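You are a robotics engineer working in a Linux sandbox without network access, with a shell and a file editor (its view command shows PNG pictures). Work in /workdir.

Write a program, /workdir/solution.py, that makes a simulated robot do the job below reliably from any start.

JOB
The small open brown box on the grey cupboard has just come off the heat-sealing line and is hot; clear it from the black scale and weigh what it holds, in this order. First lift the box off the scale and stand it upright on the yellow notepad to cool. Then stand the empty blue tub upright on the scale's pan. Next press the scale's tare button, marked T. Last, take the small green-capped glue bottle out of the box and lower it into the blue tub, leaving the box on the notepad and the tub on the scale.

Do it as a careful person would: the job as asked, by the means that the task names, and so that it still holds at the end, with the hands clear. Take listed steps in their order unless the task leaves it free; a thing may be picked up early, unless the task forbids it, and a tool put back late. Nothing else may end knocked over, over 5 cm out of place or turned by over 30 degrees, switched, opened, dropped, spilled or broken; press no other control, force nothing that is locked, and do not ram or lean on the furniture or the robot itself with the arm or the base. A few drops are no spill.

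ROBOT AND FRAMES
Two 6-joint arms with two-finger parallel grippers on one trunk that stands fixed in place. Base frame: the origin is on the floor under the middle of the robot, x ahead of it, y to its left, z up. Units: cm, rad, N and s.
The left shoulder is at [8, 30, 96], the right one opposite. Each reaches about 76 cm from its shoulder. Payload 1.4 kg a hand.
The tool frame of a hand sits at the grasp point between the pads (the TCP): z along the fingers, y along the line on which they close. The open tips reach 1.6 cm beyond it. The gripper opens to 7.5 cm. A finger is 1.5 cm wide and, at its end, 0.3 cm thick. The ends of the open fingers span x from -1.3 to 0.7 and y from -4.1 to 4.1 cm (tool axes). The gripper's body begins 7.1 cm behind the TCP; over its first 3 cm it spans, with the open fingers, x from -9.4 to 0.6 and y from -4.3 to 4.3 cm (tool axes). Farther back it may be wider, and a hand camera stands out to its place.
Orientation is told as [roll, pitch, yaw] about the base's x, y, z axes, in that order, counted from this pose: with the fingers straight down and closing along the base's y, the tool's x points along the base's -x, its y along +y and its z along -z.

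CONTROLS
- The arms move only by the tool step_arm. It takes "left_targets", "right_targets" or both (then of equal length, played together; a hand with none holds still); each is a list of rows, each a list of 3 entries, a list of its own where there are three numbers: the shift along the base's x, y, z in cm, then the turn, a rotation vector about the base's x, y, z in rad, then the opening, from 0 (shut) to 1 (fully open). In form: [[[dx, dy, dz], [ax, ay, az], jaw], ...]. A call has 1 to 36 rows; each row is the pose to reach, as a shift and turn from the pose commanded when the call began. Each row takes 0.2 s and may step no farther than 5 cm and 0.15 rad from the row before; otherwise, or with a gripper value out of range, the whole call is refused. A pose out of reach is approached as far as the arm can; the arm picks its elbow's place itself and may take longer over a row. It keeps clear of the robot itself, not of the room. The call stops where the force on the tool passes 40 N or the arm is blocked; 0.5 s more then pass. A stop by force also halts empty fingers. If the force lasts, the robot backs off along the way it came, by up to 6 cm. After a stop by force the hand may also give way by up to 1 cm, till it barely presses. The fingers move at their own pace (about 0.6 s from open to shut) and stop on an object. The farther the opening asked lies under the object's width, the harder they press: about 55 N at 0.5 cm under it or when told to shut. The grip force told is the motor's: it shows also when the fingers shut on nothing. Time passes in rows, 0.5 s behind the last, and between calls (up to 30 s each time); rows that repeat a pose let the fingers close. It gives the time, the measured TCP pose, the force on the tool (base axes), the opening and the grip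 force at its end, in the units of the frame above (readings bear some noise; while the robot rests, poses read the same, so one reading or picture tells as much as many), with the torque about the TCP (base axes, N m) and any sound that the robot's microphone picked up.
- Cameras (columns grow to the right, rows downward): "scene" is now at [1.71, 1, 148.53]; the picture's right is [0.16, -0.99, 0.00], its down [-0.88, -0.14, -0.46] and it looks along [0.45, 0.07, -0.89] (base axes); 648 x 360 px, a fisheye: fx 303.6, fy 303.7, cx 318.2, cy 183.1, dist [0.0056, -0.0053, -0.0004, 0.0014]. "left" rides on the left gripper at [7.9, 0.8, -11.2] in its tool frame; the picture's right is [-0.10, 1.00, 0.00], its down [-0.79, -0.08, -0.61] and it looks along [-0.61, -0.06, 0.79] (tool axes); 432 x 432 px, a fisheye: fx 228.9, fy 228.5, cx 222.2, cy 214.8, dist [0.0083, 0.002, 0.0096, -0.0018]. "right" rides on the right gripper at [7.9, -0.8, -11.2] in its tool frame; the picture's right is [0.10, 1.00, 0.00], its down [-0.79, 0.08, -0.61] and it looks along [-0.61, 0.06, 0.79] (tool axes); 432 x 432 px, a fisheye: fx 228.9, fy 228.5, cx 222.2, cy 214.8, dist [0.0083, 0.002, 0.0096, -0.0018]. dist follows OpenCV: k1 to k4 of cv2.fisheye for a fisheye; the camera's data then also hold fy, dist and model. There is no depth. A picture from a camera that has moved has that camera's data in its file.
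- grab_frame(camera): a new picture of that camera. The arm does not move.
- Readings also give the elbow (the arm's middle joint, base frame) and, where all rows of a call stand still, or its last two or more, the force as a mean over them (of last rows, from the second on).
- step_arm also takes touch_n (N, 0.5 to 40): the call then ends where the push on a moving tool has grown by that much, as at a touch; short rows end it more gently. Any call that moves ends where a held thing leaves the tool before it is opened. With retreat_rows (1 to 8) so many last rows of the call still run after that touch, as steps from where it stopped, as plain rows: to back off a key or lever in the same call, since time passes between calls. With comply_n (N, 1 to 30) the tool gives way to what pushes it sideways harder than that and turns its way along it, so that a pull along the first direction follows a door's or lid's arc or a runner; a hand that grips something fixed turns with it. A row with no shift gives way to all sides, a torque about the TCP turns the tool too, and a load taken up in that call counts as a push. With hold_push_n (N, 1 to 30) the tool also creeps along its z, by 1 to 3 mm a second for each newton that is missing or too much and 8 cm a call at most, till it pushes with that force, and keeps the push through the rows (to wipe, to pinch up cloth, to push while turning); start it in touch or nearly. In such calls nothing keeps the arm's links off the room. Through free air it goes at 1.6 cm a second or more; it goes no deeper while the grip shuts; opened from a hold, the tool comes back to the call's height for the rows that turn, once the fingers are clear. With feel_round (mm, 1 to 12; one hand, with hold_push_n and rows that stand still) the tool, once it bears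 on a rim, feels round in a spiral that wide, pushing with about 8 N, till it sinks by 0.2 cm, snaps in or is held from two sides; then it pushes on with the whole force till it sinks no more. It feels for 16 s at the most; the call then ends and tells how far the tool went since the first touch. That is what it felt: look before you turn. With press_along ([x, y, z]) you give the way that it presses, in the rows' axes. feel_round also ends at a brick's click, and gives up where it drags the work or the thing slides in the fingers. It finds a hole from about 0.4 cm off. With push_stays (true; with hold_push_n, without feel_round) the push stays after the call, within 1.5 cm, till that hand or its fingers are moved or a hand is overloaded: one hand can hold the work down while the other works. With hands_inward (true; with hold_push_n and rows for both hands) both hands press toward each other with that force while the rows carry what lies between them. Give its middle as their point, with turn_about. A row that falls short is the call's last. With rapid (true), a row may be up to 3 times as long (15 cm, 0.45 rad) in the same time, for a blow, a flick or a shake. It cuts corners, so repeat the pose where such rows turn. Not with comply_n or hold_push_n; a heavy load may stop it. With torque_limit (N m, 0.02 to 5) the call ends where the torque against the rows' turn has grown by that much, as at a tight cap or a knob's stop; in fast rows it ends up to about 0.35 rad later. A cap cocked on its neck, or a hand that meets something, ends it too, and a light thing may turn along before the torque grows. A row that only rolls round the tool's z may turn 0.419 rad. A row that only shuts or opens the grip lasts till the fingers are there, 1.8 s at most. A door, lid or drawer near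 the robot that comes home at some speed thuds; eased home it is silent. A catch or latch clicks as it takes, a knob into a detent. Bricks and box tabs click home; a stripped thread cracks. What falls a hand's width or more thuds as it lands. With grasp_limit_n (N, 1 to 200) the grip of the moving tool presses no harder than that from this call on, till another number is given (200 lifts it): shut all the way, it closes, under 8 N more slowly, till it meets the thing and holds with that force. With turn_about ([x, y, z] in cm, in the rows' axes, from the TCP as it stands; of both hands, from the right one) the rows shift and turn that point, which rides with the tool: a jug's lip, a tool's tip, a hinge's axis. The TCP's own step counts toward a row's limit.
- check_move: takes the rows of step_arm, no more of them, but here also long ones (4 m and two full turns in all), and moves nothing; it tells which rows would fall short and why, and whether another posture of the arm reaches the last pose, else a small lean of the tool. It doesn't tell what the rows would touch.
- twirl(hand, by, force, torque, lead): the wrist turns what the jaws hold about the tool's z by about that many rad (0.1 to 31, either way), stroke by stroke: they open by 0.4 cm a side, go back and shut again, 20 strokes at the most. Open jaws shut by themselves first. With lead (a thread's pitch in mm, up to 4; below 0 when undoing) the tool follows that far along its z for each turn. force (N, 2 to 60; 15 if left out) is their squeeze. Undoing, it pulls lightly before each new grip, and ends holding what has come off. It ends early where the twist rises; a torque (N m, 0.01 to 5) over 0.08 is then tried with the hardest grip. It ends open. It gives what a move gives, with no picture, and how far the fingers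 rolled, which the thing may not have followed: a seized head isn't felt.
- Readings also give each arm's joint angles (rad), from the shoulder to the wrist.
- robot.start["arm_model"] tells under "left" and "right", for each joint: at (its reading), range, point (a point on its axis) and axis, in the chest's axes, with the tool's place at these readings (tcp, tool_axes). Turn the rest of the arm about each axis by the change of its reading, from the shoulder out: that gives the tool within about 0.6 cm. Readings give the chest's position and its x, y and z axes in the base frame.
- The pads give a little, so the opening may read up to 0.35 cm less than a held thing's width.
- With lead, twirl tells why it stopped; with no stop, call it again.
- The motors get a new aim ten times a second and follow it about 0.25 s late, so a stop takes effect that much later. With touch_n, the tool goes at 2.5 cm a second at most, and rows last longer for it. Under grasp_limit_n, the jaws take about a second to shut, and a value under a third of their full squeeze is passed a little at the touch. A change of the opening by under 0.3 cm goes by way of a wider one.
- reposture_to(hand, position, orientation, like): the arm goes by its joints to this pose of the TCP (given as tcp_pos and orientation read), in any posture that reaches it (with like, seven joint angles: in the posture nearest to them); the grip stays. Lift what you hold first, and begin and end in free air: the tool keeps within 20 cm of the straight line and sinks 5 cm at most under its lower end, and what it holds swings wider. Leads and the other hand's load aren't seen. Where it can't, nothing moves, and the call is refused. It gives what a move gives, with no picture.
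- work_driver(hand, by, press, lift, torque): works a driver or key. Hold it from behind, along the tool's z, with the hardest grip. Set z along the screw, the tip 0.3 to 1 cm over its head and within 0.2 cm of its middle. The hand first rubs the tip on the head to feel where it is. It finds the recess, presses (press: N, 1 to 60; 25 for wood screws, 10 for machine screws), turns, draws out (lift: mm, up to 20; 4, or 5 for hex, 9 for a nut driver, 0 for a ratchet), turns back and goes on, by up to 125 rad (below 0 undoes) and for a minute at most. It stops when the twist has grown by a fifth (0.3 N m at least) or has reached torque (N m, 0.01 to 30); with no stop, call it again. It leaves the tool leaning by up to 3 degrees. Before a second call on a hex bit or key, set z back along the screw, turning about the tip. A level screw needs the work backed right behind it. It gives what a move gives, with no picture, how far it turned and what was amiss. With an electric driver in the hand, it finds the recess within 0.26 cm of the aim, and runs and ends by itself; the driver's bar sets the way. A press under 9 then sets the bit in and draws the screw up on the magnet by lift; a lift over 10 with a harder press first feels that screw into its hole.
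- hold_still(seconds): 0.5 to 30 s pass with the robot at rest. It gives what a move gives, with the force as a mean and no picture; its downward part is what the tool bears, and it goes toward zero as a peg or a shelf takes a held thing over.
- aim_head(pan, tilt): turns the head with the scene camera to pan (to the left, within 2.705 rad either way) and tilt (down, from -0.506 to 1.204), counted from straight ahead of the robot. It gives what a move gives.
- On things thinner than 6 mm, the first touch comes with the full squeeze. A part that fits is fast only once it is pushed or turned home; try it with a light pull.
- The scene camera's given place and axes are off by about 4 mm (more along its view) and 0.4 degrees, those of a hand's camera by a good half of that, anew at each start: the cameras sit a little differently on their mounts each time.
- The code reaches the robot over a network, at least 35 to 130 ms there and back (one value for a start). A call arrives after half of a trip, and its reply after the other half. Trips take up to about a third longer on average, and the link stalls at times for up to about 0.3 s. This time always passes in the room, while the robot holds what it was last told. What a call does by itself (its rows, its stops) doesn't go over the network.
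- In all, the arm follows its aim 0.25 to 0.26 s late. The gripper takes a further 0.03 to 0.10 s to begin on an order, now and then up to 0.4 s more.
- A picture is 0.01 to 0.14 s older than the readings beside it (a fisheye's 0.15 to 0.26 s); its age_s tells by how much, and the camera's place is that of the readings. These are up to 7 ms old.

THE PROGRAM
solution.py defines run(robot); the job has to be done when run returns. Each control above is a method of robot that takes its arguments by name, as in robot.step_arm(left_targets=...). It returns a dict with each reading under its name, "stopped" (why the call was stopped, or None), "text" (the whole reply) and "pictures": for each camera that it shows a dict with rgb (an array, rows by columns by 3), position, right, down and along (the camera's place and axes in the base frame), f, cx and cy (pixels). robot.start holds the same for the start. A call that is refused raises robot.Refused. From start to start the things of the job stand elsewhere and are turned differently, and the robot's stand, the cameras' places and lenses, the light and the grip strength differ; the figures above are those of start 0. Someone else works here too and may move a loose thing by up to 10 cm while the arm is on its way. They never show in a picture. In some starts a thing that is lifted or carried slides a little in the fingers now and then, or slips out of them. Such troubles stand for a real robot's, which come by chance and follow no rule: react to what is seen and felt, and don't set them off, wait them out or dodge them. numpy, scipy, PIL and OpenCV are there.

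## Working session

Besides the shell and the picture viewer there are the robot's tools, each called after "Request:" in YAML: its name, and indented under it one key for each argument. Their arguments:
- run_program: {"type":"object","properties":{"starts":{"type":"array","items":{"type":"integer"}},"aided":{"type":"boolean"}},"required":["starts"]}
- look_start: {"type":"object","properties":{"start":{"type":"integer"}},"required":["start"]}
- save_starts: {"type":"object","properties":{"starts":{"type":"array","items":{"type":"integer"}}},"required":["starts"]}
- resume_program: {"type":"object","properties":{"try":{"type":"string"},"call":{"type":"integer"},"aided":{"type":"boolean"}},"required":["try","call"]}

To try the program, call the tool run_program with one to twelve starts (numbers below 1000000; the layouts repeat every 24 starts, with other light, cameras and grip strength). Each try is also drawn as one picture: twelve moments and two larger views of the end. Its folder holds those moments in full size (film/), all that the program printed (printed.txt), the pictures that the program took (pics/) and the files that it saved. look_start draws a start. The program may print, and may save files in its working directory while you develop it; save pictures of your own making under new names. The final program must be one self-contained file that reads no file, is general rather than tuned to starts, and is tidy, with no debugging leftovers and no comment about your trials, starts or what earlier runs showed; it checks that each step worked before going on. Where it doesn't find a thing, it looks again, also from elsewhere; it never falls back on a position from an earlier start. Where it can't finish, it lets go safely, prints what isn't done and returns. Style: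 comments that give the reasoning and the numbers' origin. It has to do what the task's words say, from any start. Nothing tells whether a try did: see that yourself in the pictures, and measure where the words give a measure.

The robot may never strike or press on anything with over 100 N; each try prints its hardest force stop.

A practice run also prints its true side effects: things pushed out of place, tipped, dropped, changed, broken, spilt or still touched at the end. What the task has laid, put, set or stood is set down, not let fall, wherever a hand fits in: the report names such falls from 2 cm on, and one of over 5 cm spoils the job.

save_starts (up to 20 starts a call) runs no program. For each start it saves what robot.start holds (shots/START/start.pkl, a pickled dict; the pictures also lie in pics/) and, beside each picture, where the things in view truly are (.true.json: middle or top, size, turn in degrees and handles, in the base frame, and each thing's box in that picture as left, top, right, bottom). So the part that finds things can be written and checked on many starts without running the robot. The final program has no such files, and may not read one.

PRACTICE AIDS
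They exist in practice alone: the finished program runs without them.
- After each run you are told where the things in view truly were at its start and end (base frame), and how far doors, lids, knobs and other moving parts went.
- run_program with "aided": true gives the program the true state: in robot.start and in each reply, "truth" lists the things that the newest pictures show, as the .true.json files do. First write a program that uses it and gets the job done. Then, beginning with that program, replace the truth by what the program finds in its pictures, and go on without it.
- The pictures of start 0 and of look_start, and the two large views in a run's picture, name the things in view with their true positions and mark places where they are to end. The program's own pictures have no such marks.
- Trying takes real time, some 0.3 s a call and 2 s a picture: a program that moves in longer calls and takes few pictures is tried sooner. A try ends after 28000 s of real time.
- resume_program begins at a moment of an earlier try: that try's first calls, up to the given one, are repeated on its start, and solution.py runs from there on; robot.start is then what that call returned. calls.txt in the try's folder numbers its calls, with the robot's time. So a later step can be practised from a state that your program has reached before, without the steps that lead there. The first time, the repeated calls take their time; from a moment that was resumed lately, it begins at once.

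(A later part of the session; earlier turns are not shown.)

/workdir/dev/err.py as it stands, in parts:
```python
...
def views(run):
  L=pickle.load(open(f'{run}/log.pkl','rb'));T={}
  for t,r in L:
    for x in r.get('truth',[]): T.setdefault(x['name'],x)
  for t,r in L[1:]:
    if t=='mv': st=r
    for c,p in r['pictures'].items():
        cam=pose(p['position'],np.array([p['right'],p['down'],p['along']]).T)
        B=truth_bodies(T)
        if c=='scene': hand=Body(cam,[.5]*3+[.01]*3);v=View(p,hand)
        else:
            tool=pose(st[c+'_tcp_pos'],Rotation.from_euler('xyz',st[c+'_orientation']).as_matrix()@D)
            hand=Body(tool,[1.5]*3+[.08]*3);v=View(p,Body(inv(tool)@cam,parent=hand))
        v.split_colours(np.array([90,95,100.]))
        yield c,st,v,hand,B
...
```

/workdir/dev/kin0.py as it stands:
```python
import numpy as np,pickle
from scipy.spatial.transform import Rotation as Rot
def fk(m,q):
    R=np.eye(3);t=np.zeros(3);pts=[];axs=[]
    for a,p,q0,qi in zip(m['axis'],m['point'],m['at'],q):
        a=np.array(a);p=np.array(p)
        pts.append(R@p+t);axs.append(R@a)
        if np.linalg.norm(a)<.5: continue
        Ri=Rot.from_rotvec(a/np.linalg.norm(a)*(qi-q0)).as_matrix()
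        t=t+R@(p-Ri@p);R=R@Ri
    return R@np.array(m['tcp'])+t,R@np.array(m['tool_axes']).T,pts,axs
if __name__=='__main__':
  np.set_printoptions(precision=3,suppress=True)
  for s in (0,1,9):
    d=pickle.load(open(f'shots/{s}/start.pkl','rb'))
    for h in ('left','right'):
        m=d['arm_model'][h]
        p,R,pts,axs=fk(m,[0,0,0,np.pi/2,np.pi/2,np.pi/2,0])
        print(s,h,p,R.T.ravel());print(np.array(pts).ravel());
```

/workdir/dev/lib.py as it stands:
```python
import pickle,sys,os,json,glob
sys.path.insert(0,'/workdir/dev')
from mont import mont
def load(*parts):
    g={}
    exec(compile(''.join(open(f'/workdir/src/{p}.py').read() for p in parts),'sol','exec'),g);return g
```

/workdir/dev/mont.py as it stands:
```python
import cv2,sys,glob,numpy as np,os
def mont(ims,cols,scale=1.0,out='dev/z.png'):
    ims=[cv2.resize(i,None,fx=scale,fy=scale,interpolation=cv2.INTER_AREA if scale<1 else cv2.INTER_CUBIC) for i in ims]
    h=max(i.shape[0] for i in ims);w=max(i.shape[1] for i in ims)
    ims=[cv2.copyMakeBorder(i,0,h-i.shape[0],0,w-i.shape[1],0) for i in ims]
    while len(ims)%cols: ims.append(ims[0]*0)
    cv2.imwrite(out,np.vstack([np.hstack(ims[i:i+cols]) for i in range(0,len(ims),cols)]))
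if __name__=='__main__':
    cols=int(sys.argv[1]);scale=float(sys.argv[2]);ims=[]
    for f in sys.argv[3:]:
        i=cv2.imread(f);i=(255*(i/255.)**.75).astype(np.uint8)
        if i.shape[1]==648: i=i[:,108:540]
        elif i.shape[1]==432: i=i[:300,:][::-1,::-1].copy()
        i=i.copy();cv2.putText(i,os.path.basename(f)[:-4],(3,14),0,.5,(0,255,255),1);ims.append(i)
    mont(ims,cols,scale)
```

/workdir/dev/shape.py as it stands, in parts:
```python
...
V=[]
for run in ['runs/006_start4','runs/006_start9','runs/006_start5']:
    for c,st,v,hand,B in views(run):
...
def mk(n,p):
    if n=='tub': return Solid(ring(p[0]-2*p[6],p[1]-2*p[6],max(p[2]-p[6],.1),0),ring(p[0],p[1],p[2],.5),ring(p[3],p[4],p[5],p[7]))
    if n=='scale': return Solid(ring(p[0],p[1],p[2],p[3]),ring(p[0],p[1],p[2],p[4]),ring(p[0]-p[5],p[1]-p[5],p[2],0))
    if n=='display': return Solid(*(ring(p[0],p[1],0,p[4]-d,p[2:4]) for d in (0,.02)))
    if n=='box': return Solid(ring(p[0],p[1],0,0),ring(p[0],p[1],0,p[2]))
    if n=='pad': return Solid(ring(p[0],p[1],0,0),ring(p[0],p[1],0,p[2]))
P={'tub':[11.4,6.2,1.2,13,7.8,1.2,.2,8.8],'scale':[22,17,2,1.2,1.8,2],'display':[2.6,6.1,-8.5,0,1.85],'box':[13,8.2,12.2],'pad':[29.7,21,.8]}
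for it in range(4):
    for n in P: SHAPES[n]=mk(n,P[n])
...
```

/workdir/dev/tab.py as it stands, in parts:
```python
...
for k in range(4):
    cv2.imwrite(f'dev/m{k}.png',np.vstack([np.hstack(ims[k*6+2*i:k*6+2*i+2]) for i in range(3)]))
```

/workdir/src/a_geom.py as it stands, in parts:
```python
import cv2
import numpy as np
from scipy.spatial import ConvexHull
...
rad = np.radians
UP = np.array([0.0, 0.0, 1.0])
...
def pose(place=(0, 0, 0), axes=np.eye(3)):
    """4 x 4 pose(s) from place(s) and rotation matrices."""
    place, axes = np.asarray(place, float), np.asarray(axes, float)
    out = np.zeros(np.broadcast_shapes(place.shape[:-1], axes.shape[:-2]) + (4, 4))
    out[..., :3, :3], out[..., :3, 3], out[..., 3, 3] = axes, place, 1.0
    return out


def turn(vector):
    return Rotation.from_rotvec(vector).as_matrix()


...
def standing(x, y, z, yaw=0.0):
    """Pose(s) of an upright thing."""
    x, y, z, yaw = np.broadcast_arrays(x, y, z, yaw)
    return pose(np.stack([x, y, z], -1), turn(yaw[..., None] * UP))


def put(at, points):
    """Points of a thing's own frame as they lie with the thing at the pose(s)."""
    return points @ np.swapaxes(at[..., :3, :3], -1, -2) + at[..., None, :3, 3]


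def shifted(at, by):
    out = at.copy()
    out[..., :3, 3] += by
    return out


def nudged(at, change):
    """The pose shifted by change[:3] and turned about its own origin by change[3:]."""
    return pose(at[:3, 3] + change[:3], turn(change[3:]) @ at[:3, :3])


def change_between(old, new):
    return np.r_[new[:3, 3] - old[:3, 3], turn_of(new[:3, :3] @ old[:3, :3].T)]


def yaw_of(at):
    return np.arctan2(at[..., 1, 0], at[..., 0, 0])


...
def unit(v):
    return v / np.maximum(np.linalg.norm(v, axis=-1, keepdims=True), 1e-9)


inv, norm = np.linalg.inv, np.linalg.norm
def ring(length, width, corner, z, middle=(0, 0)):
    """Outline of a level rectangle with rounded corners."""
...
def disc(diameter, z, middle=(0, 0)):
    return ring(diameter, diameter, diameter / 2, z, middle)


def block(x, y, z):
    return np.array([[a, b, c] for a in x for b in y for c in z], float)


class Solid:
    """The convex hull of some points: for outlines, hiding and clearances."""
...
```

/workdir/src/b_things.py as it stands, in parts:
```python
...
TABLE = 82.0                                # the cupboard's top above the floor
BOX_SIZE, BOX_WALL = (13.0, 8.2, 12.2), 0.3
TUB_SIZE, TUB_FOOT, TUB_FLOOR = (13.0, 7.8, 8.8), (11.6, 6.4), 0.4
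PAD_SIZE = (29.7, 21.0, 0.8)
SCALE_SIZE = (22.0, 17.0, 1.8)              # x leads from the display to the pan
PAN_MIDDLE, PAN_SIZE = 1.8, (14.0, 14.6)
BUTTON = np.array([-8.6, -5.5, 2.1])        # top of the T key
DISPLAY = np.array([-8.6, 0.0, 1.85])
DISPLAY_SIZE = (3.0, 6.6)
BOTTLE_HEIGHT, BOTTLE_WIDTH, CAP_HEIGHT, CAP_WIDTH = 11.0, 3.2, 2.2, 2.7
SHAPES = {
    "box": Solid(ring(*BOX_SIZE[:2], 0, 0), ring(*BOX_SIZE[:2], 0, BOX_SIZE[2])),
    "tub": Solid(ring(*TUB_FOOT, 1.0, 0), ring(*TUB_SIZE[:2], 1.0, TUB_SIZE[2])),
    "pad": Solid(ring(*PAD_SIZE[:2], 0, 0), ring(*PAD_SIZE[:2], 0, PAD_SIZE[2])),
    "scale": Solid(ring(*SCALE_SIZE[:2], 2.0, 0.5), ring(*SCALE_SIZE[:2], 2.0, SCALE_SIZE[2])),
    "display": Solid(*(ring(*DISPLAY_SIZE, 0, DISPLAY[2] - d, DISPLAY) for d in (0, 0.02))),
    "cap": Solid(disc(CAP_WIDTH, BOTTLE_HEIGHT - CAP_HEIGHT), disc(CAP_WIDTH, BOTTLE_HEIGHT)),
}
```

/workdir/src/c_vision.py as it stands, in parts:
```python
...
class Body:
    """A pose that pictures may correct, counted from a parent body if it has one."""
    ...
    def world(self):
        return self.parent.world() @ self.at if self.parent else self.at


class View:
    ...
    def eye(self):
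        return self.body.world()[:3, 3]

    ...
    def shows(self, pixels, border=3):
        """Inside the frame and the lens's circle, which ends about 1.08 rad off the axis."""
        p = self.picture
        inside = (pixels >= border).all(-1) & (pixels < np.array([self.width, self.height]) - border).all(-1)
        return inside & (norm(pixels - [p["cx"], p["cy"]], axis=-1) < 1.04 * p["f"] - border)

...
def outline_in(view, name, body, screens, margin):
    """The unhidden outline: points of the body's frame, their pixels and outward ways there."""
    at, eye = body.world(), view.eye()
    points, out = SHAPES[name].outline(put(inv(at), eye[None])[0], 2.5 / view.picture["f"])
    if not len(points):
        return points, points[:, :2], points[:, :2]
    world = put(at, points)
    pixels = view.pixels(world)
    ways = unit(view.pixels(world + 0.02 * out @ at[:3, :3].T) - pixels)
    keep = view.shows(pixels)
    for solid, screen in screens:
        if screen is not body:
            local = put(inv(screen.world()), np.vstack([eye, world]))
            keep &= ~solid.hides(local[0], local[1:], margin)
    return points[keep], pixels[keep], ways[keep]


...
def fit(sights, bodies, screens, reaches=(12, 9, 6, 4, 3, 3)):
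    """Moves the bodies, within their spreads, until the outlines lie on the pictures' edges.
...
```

View /workdir/dev/z.png

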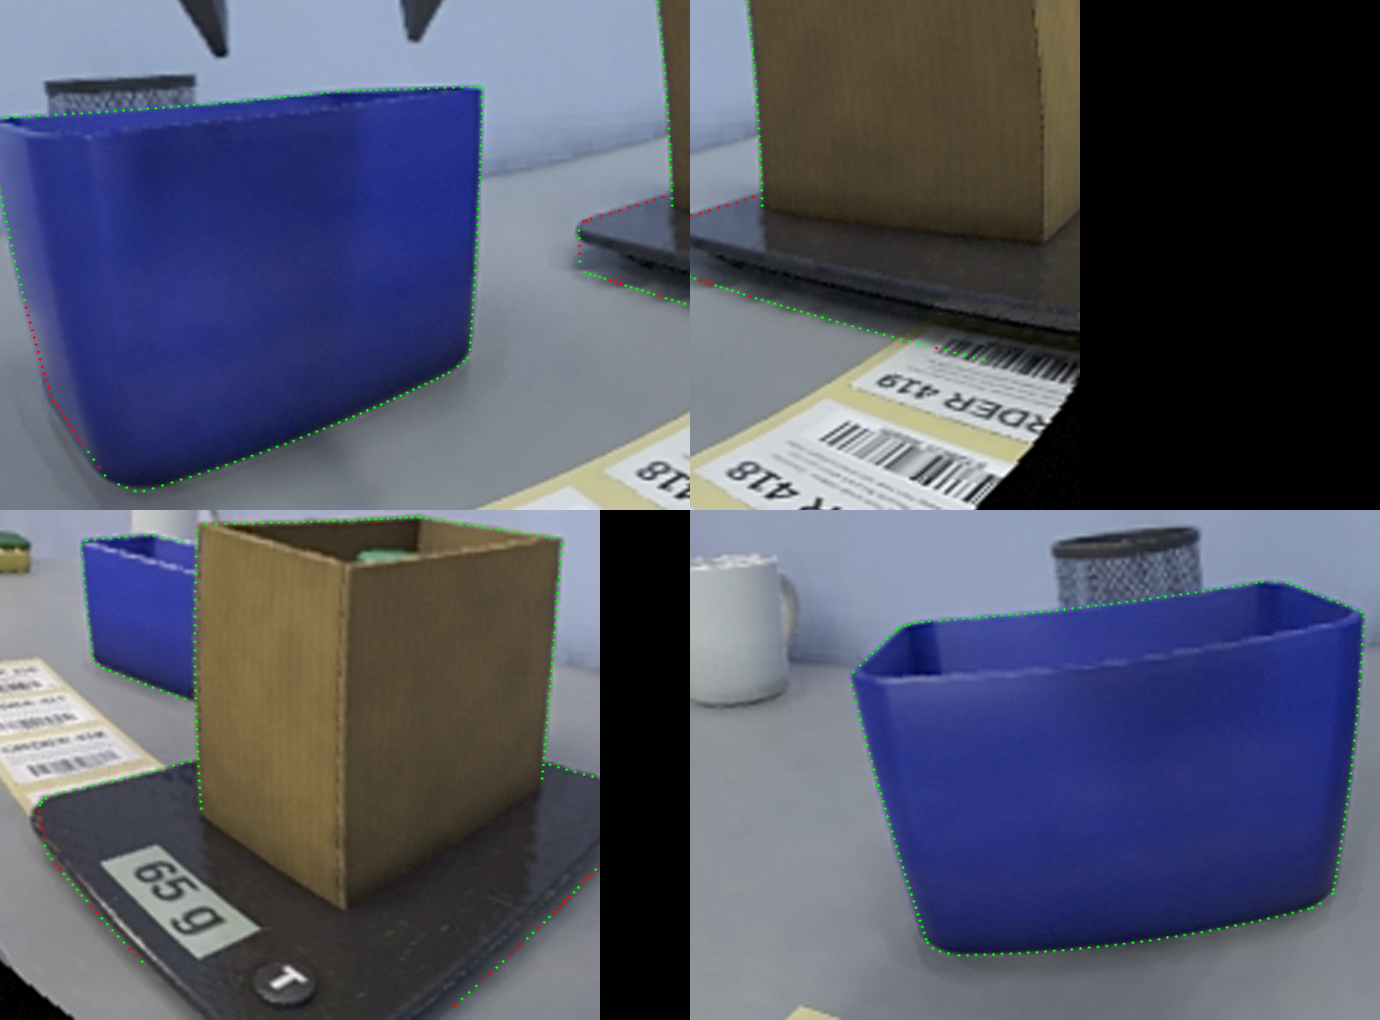

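```bash
cd /workdir; python3 - <<'E'
s=open('src/b_things.py').read()
s=s.replace('''Solid(ring(*TUB_FOOT, 1.0, 0), ring(*TUB_SIZE[:2], 1.0, TUB_SIZE[2]))''','''Solid(ring(10.35, 5.5, 0.3, 0), ring(*TUB_FOOT, 0.8, 0.5),
                 ring(*TUB_SIZE[:2], 1.05, TUB_SIZE[2]))''')
s=s.replace("(13.0, 7.8, 8.8), (11.6, 6.4)","(12.95, 7.72, 8.8), (11.35, 6.52)")
s=s.replace("2.0, 0.5), ring(*SCALE","2.0, 1.4), ring(*SCALE")
s=s.replace("[-8.6, 0.0, 1.85]","[-8.6, 0.0, 1.9]").replace("(3.0, 6.6)","(2.5, 6.05)")
open('src/b_things.py','w').write(s)
s=open('src/c_vision.py').read()
s=s.replace("""    keep = view.shows(pixels)
""","""    keep = view.shows(pixels)
    if name == "scale":                     # its near edges melt into the shadow under the plate
        keep &= out[:, 2] > -0.1
""")
open('src/c_vision.py','w').write(s)
s=open('dev/shape.py').read()
s=s.replace("return Solid(ring(p[0],p[1],p[2],p[3]),ring(p[0],p[1],p[2],p[4]),ring(p[0]-p[5],p[1]-p[5],p[2],0))","return Solid(ring(p[0],p[1],p[2],1.4),ring(p[0],p[1],p[2],p[3]))").replace("[22,17,2,1.2,1.8,2]","[22,17,2,1.8]").replace("[11.4,6.2,1.2,13,7.8,1.2,.2,8.8]","[11.35,6.52,.8,12.95,7.72,1.05,.5,8.8]").replace("range(4)","range(3)")
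open('dev/shape.py','w').write(s)
E
python3 dev/shape.py | tail -5
cat > dev/jo.py <<'E'
from err import *
from kin0 import fk
for run in ['runs/006_start4','runs/006_start9','runs/006_start5']:
    m=pickle.load(open(run+'/log.pkl','rb'))[0][1]['arm_model']
    A={'left':[],'right':[]}
    for c,st,v,hand,B in views(run):
        if c=='scene': continue
        sights=[(v,n,b) for n,b in B.items()]+[(v,'display',B['scale'])]
        fit(sights,[hand]+list(B.values()),[(SHAPES[n],b) for n,b in B.items()],(30,25,20,16,12,9,6,4,3,3))
        e=change_between(hand.prior,hand.at)
        p,R,pts,axs=fk(m[c],st[c+'_joint angles'])
        J=np.array([np.r_[np.cross(a,p-q),a] for q,a in zip(pts,axs)]).T[:,[0,1,3,4,5,6]]
        A[c].append((e,J,st[c+'_joint angles'],st['t']))
    for c in ['left']:
        w=np.array([1/.2]*3+[1/.01]*3);ok=np.ones(len(A[c]),bool)
        for it in range(3):
            J=np.vstack([a[1]*w[:,None] for a,k in zip(A[c],ok) if k]);e=np.concatenate([a[0]*w for a,k in zip(A[c],ok) if k])
            dq=np.linalg.solve(J.T@J+np.eye(6)/.04**2,J.T@e)
            ok=np.array([norm((a[0]-a[1]@dq)[:3])<1 for a in A[c]])
        print(run,c,np.degrees(dq))
        for e,J,q,t in A[c]:
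            r=e-J@dq;print('   ',r[:3],np.degrees(r[3:]).round(1),q)
E
python3 dev/jo.py
```

```text
2 tub [11.31  6.44  0.7  12.86  7.7   1.02  0.51  8.79] 0.21 -0.01
2 scale [22.   16.89  1.9   1.76] 0.16 0.01
2 display [ 2.47  6.05 -8.71  0.    1.9 ] 0.29 -0.05
2 box [13.01  8.18 12.2 ] 0.22 -0.04
2 pad [29.66 20.94  0.82] 0.17 0.02
runs/006_start4 left [ 0.34 -5.    7.17 -4.13  0.44  2.57]
    [-0.49  0.47  2.25] [ 0.1 -0.9  0.6] [-0.176, -0.405, 0.0, 2.047, 0.614, 1.433, -0.11]
    [-0.68 -0.42  0.36] [-0.4 -1.2 -0. ] [0.686, 0.976, 0.0, 0.269, 1.216, 2.046, 0.506]
    [-1.12 -0.37 -0.77] [ 0.2 -0.4 -0.3] [0.686, 0.935, 0.0, 0.634, 0.583, 2.168, 0.367]
    [-0.68 -0.53 -0.95] [ 0.7 -0.6 -0.1] [0.611, 0.833, 0.0, 0.991, 0.314, 2.112, 0.302]
    [-0.57  0.29 -1.1 ] [ 0.7 -0.7  0.8] [0.639, 0.904, 0.0, 0.808, 0.325, 1.791, 0.119]
    [-0.59  0.03  1.8 ] [-1.5 -3.5  0.1] [0.639, 1.138, 0.0, 0.309, 0.73, 1.859, 0.206]
    [-1.2  -0.17 -1.36] [ 0.3 -1.  -0.2] [0.742, 1.143, 0.0, 0.415, 0.543, 2.538, 0.469]
    [-0.03  0.72 -0.04] [-0.5 -0.5 -0.4] [0.054, 0.595, 0.0, 1.014, 0.714, 1.599, 0.031]
    [-0.15  0.1  -0.6 ] [ 0.1 -0.9 -0.2] [0.15, 0.737, 0.0, 1.216, 0.161, 2.051, 0.279]
    [ 0.15  0.76 -0.85] [-0.5 -1.5  0.2] [-0.009, 0.71, 0.0, 1.382, -0.037, 1.312, -0.143]
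    [-1.17 -0.28  0.46] [-0.4 -1.7 -0.1] [0.761, 1.002, 0.0, 0.297, 1.312, 1.868, 0.483]
runs/006_start9 left [ 0.36 -4.09  5.77 -5.38  0.84 -0.15]
    [-0.73 -0.39  1.31] [-0.1 -1.2  0.6] [-0.175, -0.408, 0.0, 2.049, 0.613, 1.44, -0.108]
    [-0.57 -0.23 -0.08] [-0.1 -1.7 -0.1] [0.278, 0.346, 0.0, 1.346, 0.658, 1.761, 0.194]
    [-0.08 -0.25  0.13] [ 0.1 -0.7  0.1] [0.278, 0.391, 0.0, 1.538, 0.131, 1.813, 0.134]
    [-0.08 -0.06  0.02] [-0.1 -0.6 -1.2] [0.18, 0.415, 0.0, 1.655, -0.026, 1.74, 0.082]
    [ 0.2   0.05 -0.05] [ 0.  -0.5  1.8] [0.234, 0.478, 0.0, 1.578, -0.009, 1.433, -0.077]
    [-0.74  0.04 -0.36] [-0.1 -1.1  0.4] [0.244, 0.674, 0.0, 0.929, 0.749, 1.733, 0.162]
    [ 0.1  -0.38 -0.15] [ 0.5 -0.5 -0.5] [0.36, 0.503, 0.0, 1.639, -0.15, 2.183, 0.25]
    [-0.44  0.35  0.22] [-0.3 -0.4 -0.1] [-0.281, 0.36, 0.0, 1.36, 0.63, 1.37, -0.206]
    [ 0.17  0.41 -0.08] [0.  0.6 0. ] [-0.161, 0.454, 0.0, 1.682, -0.087, 1.772, 0.11]
    [ 0.09  0.61 -0.23] [-0.4 -0.4 -0.6] [-0.332, 0.543, 0.0, 1.639, -0.052, 1.03, -0.321]
    [-0.17 -0.33 -0.16] [-0.1  0.3  0.1] [0.335, 0.548, 0.0, 1.403, 0.656, 1.641, 0.117]
runs/006_start5 left [ 0.86  0.57 -1.04  1.4   2.18  0.59]
    [-0.19 -0.27  0.09] [-0.3 -0.3  0.2] [-0.182, -0.401, 0.0, 2.042, 0.62, 1.429, -0.112]
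    [0.14 0.12 0.09] [ 0.1 -0.3  0.2] [0.396, 0.419, 0.0, 1.241, 0.709, 1.85, 0.276]
    [-0.08 -0.18  0.15] [ 0.3  0.3 -0.2] [0.377, 0.449, 0.0, 1.457, 0.155, 1.901, 0.182]
    [-0.03 -0.07 -0.  ] [ 0.3 -0.1 -0.1] [0.286, 0.464, 0.0, 1.574, 0.023, 1.834, 0.134]
    [ 0.05  0.26 -0.07] [ 0.3 -0.   0.5] [0.34, 0.531, 0.0, 1.494, 0.017, 1.527, -0.024]
    [ 0.23 -0.11  0.16] [-0.  -0.7 -0.1] [0.342, 0.771, 0.0, 0.756, 0.84, 1.794, 0.223]
    [ 0.03  0.24 -0.3 ] [ 0.6  0.3 -0.5] [0.452, 0.585, 0.0, 1.511, -0.061, 2.278, 0.311]
    [ 0.1  -0.31  0.03] [-0.4 -0.   0.3] [-0.145, 0.363, 0.0, 1.361, 0.597, 1.463, -0.096]
    [-0.03  0.11 -0.01] [0.  0.7 0. ] [-0.031, 0.489, 0.0, 1.62, -0.042, 1.883, 0.166]
    [ 0.02 -0.27  0.03] [-0.5 -0.1  0.3] [-0.211, 0.541, 0.0, 1.653, -0.091, 1.133, -0.246]
    [ 0.14  0.08 -0.03] [0.2 0.  0.3] [0.436, 0.621, 0.0, 1.295, 0.696, 1.695, 0.204]
```

```bash
cd /workdir; cat > dev/jo.py <<'E'
from err import *
from kin0 import fk
from scipy.optimize import least_squares
for run in ['runs/006_start4','runs/006_start9','runs/006_start5']:
    m=pickle.load(open(run+'/log.pkl','rb'))[0][1]['arm_model']
    A={'left':[],'right':[]}
    for c,st,v,hand,B in views(run):
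        if c=='scene': continue
        sights=[(v,n,b) for n,b in B.items()]+[(v,'display',B['scale'])]
        fit(sights,[hand]+list(B.values()),[(SHAPES[n],b) for n,b in B.items()],(30,25,20,16,12,9,6,4,3,3))
        e=change_between(hand.prior,hand.at)
        A[c].append((e,np.array(st[c+'_joint angles']),v.body.at[:3,3],hand.prior))
    c='left'
    good=[a for a in A[c] if a[1][3]>.35]
    print(run,'mounts',[a[2].round(1).tolist() for a in A[c] if a[1][3]<.45])
    def model(x,a,mode):
        e,q,_,T=a
        p0,R0,_,_=fk(m[c],q);p,R,_,_=fk(m[c],q+np.insert(x[:6],2,0)*mode[0])
        t=nudged(pose(p,R),np.r_[R@x[6:9]*mode[2],R@x[9:12]*mode[1]])
        return change_between(pose(p0,R0),t)
    for mode in [(1,0,0),(0,1,1),(1,1,0),(1,1,1)]:
        w=np.array([1/.2]*3+[1/.01]*3)
        s=least_squares(lambda x:np.concatenate([(a[0]-model(x,a,mode))*w for a in good]+[x/np.array([.1]*6+[1]*3+[.1]*3)]),np.zeros(12))
        r=np.array([a[0]-model(s.x,a,mode) for a in good])
        print(mode,np.degrees(s.x[:6]).round(1),s.x[6:9],np.degrees(s.x[9:]).round(1),'rms',r[:,:3].std(0),np.degrees(r[:,3:]).std(0))
E
python3 dev/jo.py
```

```text
runs/006_start4 mounts [[7.8, 0.8, -11.2], [8.3, 0.8, -11.0], [7.7, 0.8, -11.2], [8.1, 0.9, -10.9]]
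(1, 0, 0) [ 0.7 -3.6  5.3 -3.   1.3  2.6] [0. 0. 0.] [0. 0. 0.] rms [0.31 0.42 0.86] [0.36 0.45 0.4 ]
(0, 1, 1) [0. 0. 0. 0. 0. 0.] [ 0.24 -0.03 -1.62] [ 0.  -2.5 -2.8] rms [0.18 0.29 0.13] [0.76 0.44 0.43]
(1, 1, 0) [ 1.  -1.9  1.   2.1 -0.1 -8.2] [-0.  0. -0.] [ -1.1  -3.6 -11.8] rms [0.24 0.53 0.5 ] [1.12 0.56 0.43]
(1, 1, 1) [ 0.1 -0.3  0.1 -1.   0.2  1. ] [ 0.77  0.19 -1.53] [-0.1 -1.4 -1.5] rms [0.17 0.29 0.16] [0.45 0.35 0.43]
runs/006_start9 mounts []
(1, 0, 0) [ 0.4 -4.   5.3 -5.   0.8 -0.1] [0. 0. 0.] [0. 0. 0.] rms [0.32 0.33 0.41] [0.22 0.62 0.72]
(0, 1, 1) [0. 0. 0. 0. 0. 0.] [-0.44 -0.04 -1.25] [-0.4 -4.1  0.1] rms [0.2  0.25 0.37] [1.09 0.59 0.72]
(1, 1, 0) [ 0.3 -2.9  2.6 -1.3  0.5  0.1] [-0. -0. -0.] [-0.2 -2.5  0.2] rms [0.15 0.32 0.32] [0.57 0.59 0.72]
(1, 1, 1) [ 0.1 -2.1  1.6 -2.5  0.5  0. ] [ 0.74 -0.13 -0.53] [-0.  -1.3  0.3] rms [0.13 0.23 0.29] [0.19 0.6  0.72]
runs/006_start5 mounts []
(1, 0, 0) [ 0.9  0.6 -1.1  1.5  2.2  0.6] [0. 0. 0.] [0. 0. 0.] rms [0.11 0.2  0.12] [0.33 0.34 0.27]
(0, 1, 1) [0. 0. 0. 0. 0. 0.] [ 0.14 -0.22 -0.  ] [-1.6  0.6  0. ] rms [0.17 0.18 0.14] [0.55 0.51 0.3 ]
(1, 1, 0) [ 0.6  0.6 -1.2  1.7  1.7  2.4] [ 0.  0. -0.] [-0.3 -0.2  2. ] rms [0.13 0.18 0.11] [0.28 0.33 0.27]
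(1, 1, 1) [ 0.6  0.6 -0.8  2.   1.6  0.5] [-0.5  -0.14 -0.04] [-0.4 -0.9 -0.1] rms [0.11 0.15 0.12] [0.18 0.32 0.26]
```

```bash
cd /workdir; cat > dev/tips.py <<'E'
from err import *
# finger tips as the hand cameras see them, over the saved starts
o={'left':[],'right':[]}
for s in range(24):
    d=pickle.load(open(f'shots/{s}/start.pkl','rb'))
    for c in o:
        p=d['pictures'][c];g=cv2.GaussianBlur(p['rgb'].astype(np.float32).mean(2),(0,0),.7)
        row=[]
        for u0,u1 in((140,190),(265,310)):
            w=g[165:215,u0:u1];m=w<(np.median(w[:8])+np.percentile(w,3))/2
            n,l,stt,_=cv2.connectedComponentsWithStats(m.astype(np.uint8));k=1+np.argmax(stt[1:,4]);ys,xs=np.nonzero(l==k)
            row+=[u0+xs[ys<ys.min()+3].mean(),165+ys.min()]
        o[c].append(row)
for c in o:
    a=np.array(o[c]);print(c,np.median(a,0),1.48*np.median(abs(a-np.median(a,0)),0));print(((a[:,0]+a[:,2])/2).round(0),((a[:,1]+a[:,3])/2).round(0),(a[:,2]-a[:,0]).round(0))
E
python3 dev/tips.py
```

```text
left [161.89 189.   281.86 181.  ] [3.2  2.96 2.71 2.96]
[223. 221. 218. 217. 220. 224. 220. 221. 221. 223. 216. 225. 221. 218. 224. 226. 223. 225. 222. 219. 221. 221. 225. 224.] [182. 186. 189. 186. 188. 184. 186. 182. 184. 188. 184. 176. 185. 184. 183. 191. 183. 188. 186. 184. 186. 182. 184. 180.] [122. 120. 118. 122. 113. 121. 117. 122. 120. 120. 129. 120. 120. 129. 124. 117. 118. 117. 121. 121. 118. 122. 118. 119.]
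right [162.65 179.   281.58 190.  ] [3.92 2.22 2.84 1.48]
[230. 223. 234. 234. 223. 223. 223. 223. 222. 234. 227. 226. 221. 223. 220. 217. 221. 220. 221. 220. 218. 226. 221. 224.] [188. 186. 182. 183. 186. 182. 186. 190. 182. 180. 184. 177. 184. 182. 184. 185. 186. 184. 188. 184. 187. 184. 184. 186.] [107. 123.  91.  93. 120. 118. 122. 120. 124.  95. 119. 114. 120. 121. 119. 120. 120. 123. 114. 119. 120. 114. 122. 110.]
```

```bash
cd /workdir; python3 - <<'E'
s=open('src/b_things.py').read()
s=s.replace("[-8.6, 0.0, 1.9]","[-8.7, 0.0, 1.9]")
s=s.replace('''    "cap": Solid(''','''    "bottle": Solid(disc(BOTTLE_WIDTH, 0), disc(BOTTLE_WIDTH, BOTTLE_HEIGHT - CAP_HEIGHT - 0.6),
                    disc(CAP_WIDTH, BOTTLE_HEIGHT)),
    "cap": Solid(''')
s=s.replace("BOX_SIZE, BOX_WALL = (13.0, 8.2, 12.2), 0.3\nTUB_SIZE, TUB_FOOT, TUB_FLOOR = (12.95, 7.72, 8.8), (11.35, 6.52), 0.4\n",
'''# Open containers: rim (length, width), foot, height, corner radius, wall and floor thickness.
Container = namedtuple("Container", "rim foot height corner wall floor")
BOX = Container(np.array([13.0, 8.2]), np.array([13.0, 8.2]), 12.2, 0.0, 0.3, 0.3)
TUB = Container(np.array([12.9, 7.7]), np.array([11.25, 6.42]), 8.8, 1.0, 0.3, 0.4)
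CONTAINERS = {"box": BOX, "tub": TUB}
''')
s=s.replace("Solid(ring(*BOX_SIZE[:2], 0, 0), ring(*BOX_SIZE[:2], 0, BOX_SIZE[2]))","Solid(ring(*BOX.foot, 0, 0), ring(*BOX.rim, 0, BOX.height))")
s=s.replace("ring(*TUB_FOOT, 0.8, 0.5),\n                 ring(*TUB_SIZE[:2], 1.05, TUB_SIZE[2])","ring(*TUB.foot + 0.1, 0.8, 0.5),\n                 ring(*TUB.rim, TUB.corner, TUB.height)")
s+='''

def outside(points, size, corner=0.0):
    """Level distance of points from a rounded rectangle about the origin, negative inside."""
    over = np.abs(points[..., :2]) - (np.asarray(size) / 2 - corner)
    return norm(np.maximum(over, 0), axis=-1) + np.minimum(over.max(-1), 0) - corner


def gap_to(name, points):
    """Distance of points, given in a thing's frame, from the thing; containers are hollow."""
    z = points[..., 2]
    if name in CONTAINERS:
        c = CONTAINERS[name]
        size = c.foot + (c.rim - c.foot) * np.clip(z / c.height, 0, 1)[..., None]
        aside = outside(points, size, c.corner)
        aside = np.where(z < c.floor - 0.2, aside, np.abs(aside + c.wall / 2) - c.wall / 2)
        above = np.maximum(z - c.height, -z)
    elif name == "bottle":
        width = np.where(z > BOTTLE_HEIGHT - CAP_HEIGHT, CAP_WIDTH, BOTTLE_WIDTH)
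        aside, above = norm(points[..., :2], axis=-1) - width / 2, np.maximum(z - BOTTLE_HEIGHT, -z)
    else:
        size = PAD_SIZE if name == "pad" else SCALE_SIZE
        aside, above = outside(points, size[:2]), z - size[2]
    return np.hypot(np.maximum(aside, 0), np.maximum(above, 0)) + np.minimum(np.maximum(aside, above), 0)


def along_edges(corners, edges, step):
    return np.vstack([np.linspace(corners[a], corners[b], int(norm(corners[a] - corners[b]) / step) + 2)
                      for a, b in edges])


def skin(name):
    """Points all over a thing that can be carried, to test where it fits."""
    if name == "bottle":
        return np.vstack([disc(BOTTLE_WIDTH, z)[::2] for z in np.arange(0, BOTTLE_HEIGHT + 0.1, 1.0)])
    c = CONTAINERS[name]
    loops = [block([-l / 2, l / 2], [-w / 2, w / 2], [z])
             for z in np.linspace(0, c.height, 5) for l, w in [c.foot + (c.rim - c.foot) * z / c.height]]
    return np.vstack([along_edges(loop, [(0, 1), (1, 3), (3, 2), (2, 0)], 1.5) for loop in loops])


SKINS = {name: skin(name) for name in ("box", "tub", "bottle")}
FEET = {name: points[points[:, 2] == 0] for name, points in SKINS.items()}
'''
open('src/b_things.py','w').write(s)
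s=open('src/a_geom.py').read()
s=s.replace("import cv2\n","from collections import namedtuple\n\nimport cv2\n",1)
open('src/a_geom.py','w').write(s)
E
cat > src/d_arm.py <<'E'


# ------------------------------------------------------------------ the arms
# Lengths from robot.start["arm_model"]: the arm swings about x = 6, y = +-30, and its shoulder lies
# 2 cm farther out at z = 96. The wrist's three axes: pitch, 7.4 cm on a sideways bend, and roll.

UPPER_ARM, FOREARM, FOREARM_SET = 26.4, 25.22, 0.24
WRIST_DROP, WRIST_IN_TOOL = 7.4, np.array([-4.4, 0.0, -16.63])
SPAN_PLANNED, SPAN_MOST = 50.6, 51.3        # shoulder to wrist; the straight arm has 51.6
FULL_GAP = 7.5
STRAIGHT_DOWN = np.diag([-1.0, 1.0, -1.0])

# A finger is a wedge with a straight lower edge (tool x = 0.7), here with its inner face at y = 0.
FINGER = np.vstack([block([0.7, -0.7], [0, 0.3], [1.5]), block([0.7, -7.0], [0, 2.4], [-5.4]),
                    block([0.7, -9.4], [0, 2.4], [-7.1])])
FINGER_POINTS = along_edges(FINGER, [(0, 2)] + [(k, k + 4) for k in range(8)], 0.4)
PALM = block([0.7, -9.4], [-5, 5], [-7.1, -10])
MOTOR = block([-1.2, -7.6], [-3.2, 3.2], [-10, -20])
CAMERA = block([5.8, 8.8], [-2, 2], [-10, -13])
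BODY_POINTS = np.vstack([along_edges(part, [(a, a ^ bit) for a in range(8) for bit in (1, 2, 4) if a & bit], 1.5)
                         for part in (PALM, MOTOR, CAMERA)] + [np.linspace([-2, 0, -11.5], [6, 0, -11.5], 8)])
HAND_SOLIDS = [Solid(PALM), Solid(MOTOR), Solid(block([-2, 9], [-1.5, 1.5], [-10, -13]))]
FINGER_SOLIDS = {side: Solid(FINGER * [1, side, 1]) for side in (1, -1)}


def hand_points(gap):
    finger = FINGER_POINTS + [0, gap / 2, 0]
    return np.vstack([finger, finger * [1, -1, 1], BODY_POINTS])


def leaning(pitch, yaw):
    """Tool axes with level jaws, the fingers raised by pitch from straight down toward yaw."""
    pitch, yaw = np.broadcast_arrays(pitch, yaw)
    return turn(yaw[..., None] * UP) @ turn(pitch[..., None] * [0, -1.0, 0]) @ STRAIGHT_DOWN


def between(a, b, share):
    return nudged(a, share * change_between(a, b))


def dense(path, step=1.0):
    """The poses on the straight ways through path, at most step cm or step / 15 rad apart."""
    out = [path[0]]
    for a, b in zip(path, path[1:]):
        change = change_between(a, b)
        count = int(max(norm(change[:3]), 15 * norm(change[3:])) / step) + 1
        out += [between(a, b, (k + 1) / count) for k in range(count)]
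    return np.array(out)


class Arm:
    """One arm. Poses are true ones: the motors' reading times the error that the camera found."""

    def __init__(self, name):
        self.name, self.side = name, 1 if name == "left" else -1
        self.error = np.eye(4)
        self.read, self.gap, self.jaw = np.eye(4), FULL_GAP, FULL_GAP
        self.elbow = np.zeros(3)

    def note(self, reply):
        axes = Rotation.from_euler("xyz", reply[self.name + "_orientation"]).as_matrix()
        self.read = pose(reply[self.name + "_tcp_pos"], axes @ STRAIGHT_DOWN)
        self.gap = reply[self.name + "_finger_gap"]
        self.elbow = np.array(reply[self.name + "_elbow"])

    def at(self):
        return self.read @ self.error

    def posture(self, tools):
        """For tool poses: the span, the wrist's place and its pitch, bend and roll angles."""
        tools = tools @ inv(self.error)
        x, z = tools[..., :3, 0], tools[..., :3, 2]
        wrist = tools[..., :3, 3] + tools[..., :3, :3] @ WRIST_IN_TOOL
        level = (wrist - [6.0, 30.0 * self.side, 0]) * [1, 1, 0]
        out = unit(level)
        pitch = np.arctan2((z * out).sum(-1), -z[..., 2])
        bend = np.arcsin(np.clip(np.cross(out, z)[..., 2], -1, 1))
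        sin, cos = np.sin(pitch)[..., None], np.cos(pitch)[..., None]
        unrolled = -cos * out - sin * UP
        roll = np.arctan2((np.cross(unrolled, x) * z).sum(-1), (unrolled * x).sum(-1))
        joint = wrist - WRIST_DROP * (sin * out - cos * UP)
        far, high = norm(level, axis=-1) - 2 - WRIST_DROP * sin[..., 0], joint[..., 2] - 96
        span = np.hypot(far, high)
        under = np.arccos(np.clip((span ** 2 + FOREARM ** 2 - UPPER_ARM ** 2) / (2 * span * FOREARM), -1, 1))
        forearm = np.arctan2(high, far) - under
        return span, joint, np.pi / 2 - pitch + forearm - FOREARM_SET, bend, roll

    def strain(self, tools, longest=SPAN_PLANNED):
        """A price for tool poses: it grows as the arm straightens, and is endless out of reach."""
        span, _, flex, bend, roll = self.posture(tools)
        # The wrist's joints end at 1.54, 1.54 and 2.06 rad.
        fine = (span < longest) & (span > 14) & (np.abs(flex) < 1.45) & (np.abs(bend) < 1.25) & (np.abs(roll) < 1.95)
        return np.where(fine, 2 * (np.maximum(span - 47, 0) / 3.6) ** 2 + 0.4 * bend ** 2, np.inf)

    def screens(self, hand):
        """The parts of this arm that can hide things, with the hand at the given body."""
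        joint = self.posture(self.at())[1]
        wrist = put(self.at(), WRIST_IN_TOOL[None])[0]
        stout, still = block(*[[-3.8, 3.8]] * 3), Body(np.eye(4))
        links = [([8, 30 * self.side, 96], self.elbow), (self.elbow, joint), (joint, wrist)]
        return ([(Solid(stout + a, stout + b), still) for a, b in links]
                + [(solid, hand) for solid in HAND_SOLIDS]
                + [(solid, Body(pose([0, side * self.gap / 2, 0]), parent=hand))
                   for side, solid in FINGER_SOLIDS.items()])
E
cat > src/e_plan.py <<'E'


# ------------------------------------------------------------------ planning
# A world is a dict of the things' poses. A grip is the tool's pose in the thing's frame.

PINCH_GAP = 2.2             # leaves 0.9 cm to each side of a wall, and still clears the cap
ROOM = 0.4                  # least planned distance of the hand from anything; looks are good to 0.2
RELAY_PRICE = 5.0           # setting a thing down on the way, against the prices of strain
Grips = namedtuple("Grips", "poses gaps prices")
Move = namedtuple("Move", "price arm grip gap goal")


def clearance(world, points, skip=()):
    """Least distance of each set of points from the cupboard's top and the things."""
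    least = points[..., 2].min(-1) - TABLE
    for name, at in world.items():
        if name not in skip:
            least = np.minimum(least, gap_to(name, put(inv(at), points)).min(-1))
    return least


def margin_on(name, thing, support):
    """How far the thing's foot stays inside the notepad or the scale's pan."""
    feet = put(inv(support) @ thing[1], FEET[thing[0]])
    if name == "scale":
        return -outside(feet - [PAN_MIDDLE, 0, 0], PAN_SIZE).max(-1)
    return -outside(feet, PAD_SIZE[:2]).max(-1)


def holder_of(world, at):
    """The container that the point of a thing's middle lies in, if any."""
    middle = put(at, np.array([[0, 0, BOTTLE_HEIGHT / 2]]))
    for name, c in CONTAINERS.items():
        local = put(inv(world[name]), middle)[0]
        if outside(local, c.rim) < 0 and -0.5 < local[2] < c.height:
            return name
    return None


def wall_grips(name):
    """Pinches of a container's wall from above, the fingers leaning along the wall.

    Box and tub are wider than the jaws. The flatter the fingers lie, the farther the arm reaches,
    but the less deep the inner one gets behind the wall that it has to pass over.
    """
    c, points, found = CONTAINERS[name], hand_points(PINCH_GAP), []
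    for axis in (0, 1):
        slant = np.arctan((c.rim[axis] - c.foot[axis]) / 2 / c.height)
        for out in (np.eye(3)[axis], -np.eye(3)[axis]):
            up = UP * np.cos(slant) + out * np.sin(slant)
            rim = out * (c.rim[axis] - c.wall) / 2 + UP * c.height
            for ahead in (np.cross(out, UP), np.cross(UP, out)):
                for pitch in rad(np.arange(40, 73, 4)):
                    z = ahead * np.sin(pitch) - up * np.cos(pitch)
                    x = -ahead * np.cos(pitch) - up * np.sin(pitch)
                    for along in np.arange(0.5, 2.2 - c.rim[1 - axis] / 2, -1.0):
                        depths = np.arange(2.0, 0.5, -0.2)
                        grips = pose(rim + ahead * along - up * depths[:, None], np.array([x, np.cross(z, x), z]).T)
                        free = gap_to(name, put(grips, points)).min(-1) > ROOM
                        if free.any():
                            k = np.argmax(free)
                            lever = np.hypot(along, c.rim[axis] / 2)
                            found.append((grips[k], PINCH_GAP, 0.9 * (2.0 - depths[k]) ** 2 + 0.15 * lever))
    return Grips(*map(np.array, zip(*found)))


def cap_grips(world):
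    """Grips of the cap from all sides, each with the depth and opening that leave most room."""
    pitch, yaw = [a.ravel() for a in np.meshgrid(rad(np.arange(44, 77, 4)), rad(np.arange(0, 360, 10)))]
    facing = (leaning(pitch, yaw)[:, :, 2] @ world["bottle"][:3, :3].T)[:, 0] > -0.1
    pitch, yaw = pitch[facing], yaw[facing]
    axes = leaning(pitch, yaw)
    best = Grips(np.zeros((len(pitch), 4, 4)), np.zeros(len(pitch)), np.full(len(pitch), np.inf))
    for depth in (1.2, 0.9, 0.6, 0.3):
        # The cap sits a little ahead of the TCP, where the fingers are thinner.
        grips = pose(UP * (BOTTLE_HEIGHT - depth) - 0.3 * axes[:, :, 2] * [1, 1, 0], axes)
        for gap in (3.5, 3.8, 4.2, 5.0):
            room = clearance(world, put(world["bottle"] @ grips, hand_points(gap)), ("bottle",))
            room = np.minimum(room, (gap - CAP_WIDTH) / 2)
            prices = np.where(room > 0.2, 2.5 * np.maximum(0.9 - room, 0) ** 2 + 2 * (1.2 - depth) ** 2, np.inf)
            better = prices < best.prices
            best.poses[better], best.gaps[better], best.prices[better] = grips[better], gap, prices[better]
    return only(best, np.isfinite(best.prices))


def only(grips, which):
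    return Grips(*(part[which] for part in grips))


WALL_GRIPS = {name: wall_grips(name) for name in CONTAINERS}


def free_grips(world, name):
    """The grips of a thing for which its surroundings leave room."""
    if name == "bottle":
        return cap_grips(world)
    grips = WALL_GRIPS[name]
    room = clearance(world, put(world[name] @ grips.poses, hand_points(PINCH_GAP)), (name,))
    return only(grips._replace(prices=grips.prices + 2 * np.maximum(0.9 - room, 0)), room > ROOM)


def way_out(world, name, at, grips, holder):
    """Poses of the thing, for each grip, when it has been lifted just free of where it stands.

    Rising costs reach, so a bottle is also drawn back toward the arm as far as the box allows.
    """
    if holder is None:
        return shifted(at, 2.0 * UP) @ np.broadcast_to(np.eye(4), grips.shape)
    c, inside = CONTAINERS[holder], inv(world[holder]) @ at
    back = -unit((inside @ grips)[..., :3, 2] * [1, 1, 0])
    room = c.foot / 2 - c.wall - BOTTLE_WIDTH / 2 - 1.0 - inside[..., :2, 3] * np.sign(back[..., :2])
    way = np.clip((room / np.maximum(np.abs(back[..., :2]), 1e-6)).min(-1), 0, 3.5)
    rise = c.height + 1.0 - inside[..., 2, 3]
    return world[holder] @ shifted(inside @ np.broadcast_to(np.eye(4), grips.shape),
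                                   back * way[..., None] + UP * rise[..., None])


def visit_price(arm, world, name, places, grips, holder=None):
    """Strain of standing the thing at, or taking it from, each place with each grip."""
    at = places[:, None]
    lifted = way_out(world, name, at, grips[None], holder)
    return np.maximum(arm.strain(at @ grips), arm.strain(lifted @ grips))


def spread_over(at, xs, ys, z, yaws):
    x, y, yaw = [a.ravel() for a in np.meshgrid(xs, ys, yaws)]
    return standing(*at[:3, 3], yaw_of(at)) @ standing(x, y, z, yaw)


TURNS = rad(np.arange(0, 360, 10))


def bottle_goals(world):
    """Places on the tub's floor, along its middle line, and their prices."""
    places = spread_over(world["tub"], [0, -1.2, 1.2, -2.4, 2.4], [0], TUB.floor, TURNS)
    return places, 0.12 * norm(places[:, :2, 3] - world["tub"][:2, 3], axis=1) ** 2


def tub_goals(world):
    places = spread_over(world["scale"], [PAN_MIDDLE], [0], SCALE_SIZE[2], TURNS)
    return places, np.zeros(len(places))


def box_goals(world):
    """Places wholly on the notepad; those near its edge cost more."""
    places = spread_over(world["pad"], np.arange(-10, 10.1, 1.0), np.arange(-6, 6.1, 1.0), PAD_SIZE[2], TURNS[:18])
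    places = places[np.abs(np.cos(yaw_of(places))) > 0.4]
    margin = margin_on("pad", ("box", places), world["pad"])
    places, margin = places[margin > 1.2], margin[margin > 1.2]
    prices = 0.3 * np.maximum(4.5 - margin, 0) ** 2 + 0.1 * norm(places[:, :2, 3] - world["pad"][:2, 3], axis=1)
    return places, prices


def with_half_turns(places, prices):
    return np.vstack([places, places @ standing(0, 0, 0, np.pi)]), np.tile(prices, 2)


def delivery_prices(arms, world, name, grips, goals, holder=None):
    """For each arm and grip, the price of the best of the goals."""
    places, prices = goals
    return {arm: grips.prices + (visit_price(arm, world, name, places, grips.poses, holder) + prices[:, None]).min(0)
            for arm in arms}


def onward_prices(arms, world, name, starts, grips, goals, holder=None):
    """For each start, the price of taking the thing from there to a goal in one move."""
    delivery = delivery_prices(arms, world, name, grips, goals, holder)
    best = np.full(len(starts), np.inf)
    for arm, prices in delivery.items():
        usable = np.isfinite(prices)
        if usable.any():
            best = np.minimum(best, (visit_price(arm, world, name, starts, grips.poses[usable]) + prices[usable]).min(1))
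    return best
E
cat > dev/pl.py <<'E'
from lib import *
import time
globals().update(load('a_geom','b_things','c_vision','d_arm','e_plan'))
np.set_printoptions(precision=2,suppress=True,linewidth=200)
def true_world(s):
    T={}
    for c in ['scene','left','right']:
        for t in json.load(open(f'shots/{s%24}/pics/000_{c}.true.json'))['things']: T.setdefault(t['name'],t)
    def st(n,z,dy=0): t=T[n];return standing(t['centre'][0],t['centre'][1],z,rad(t['yaw']+dy))
    return dict(box=st('small open box',83.8),tub=st('blue tub',82),pad=st('notepad',82,90),scale=st('kitchen scale',82,90),bottle=st('small open box',84.1))
if __name__=='__main__':
  arms=[Arm('left'),Arm('right')]
  d=pickle.load(open('shots/0/start.pkl','rb'));arms[0].note(d);print(arms[0].posture(arms[0].at()),d['left_joint angles'])
  for n,g in WALL_GRIPS.items(): print(n,len(g.poses))
  w=true_world(0);t=time.time();g=cap_grips(w);print(len(g.poses),time.time()-t)
  for p,ga,pr in zip(*g):
    y=np.degrees(np.arctan2(p[1,2],p[0,2]))
    if -1<y<91: print('yaw %.0f pitch %.0f depth %.1f gap %.1f price %.2f;'%(y,np.degrees(np.arccos(-p[2,2])),11-p[2,3],ga,pr),end=' ') if pr<2.2 and round(np.degrees(np.arccos(-p[2,2])))%8==4 else 0
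E
python3 dev/pl.py
```

```text
(np.float64(39.70395360393221), array([ 44.04,  29.79, 112.66]), np.float64(1.0463283298823394), np.float64(0.00698190788778758), np.float64(0.0036093691984854636)) [0.005, 0.464, 0.0, 1.627, 1.047, 1.578, -0.003]
box 204
tub 208
20 0.659388542175293
yaw 0 pitch 44 depth 0.9 gap 3.5 price 1.04; yaw 0 pitch 52 depth 0.6 gap 3.5 price 1.76; yaw 80 pitch 44 depth 0.9 gap 3.5 price 1.11; yaw 90 pitch 44 depth 0.9 gap 4.2 price 0.35; yaw 90 pitch 52 depth 0.6 gap 3.5 price 1.50; 
```

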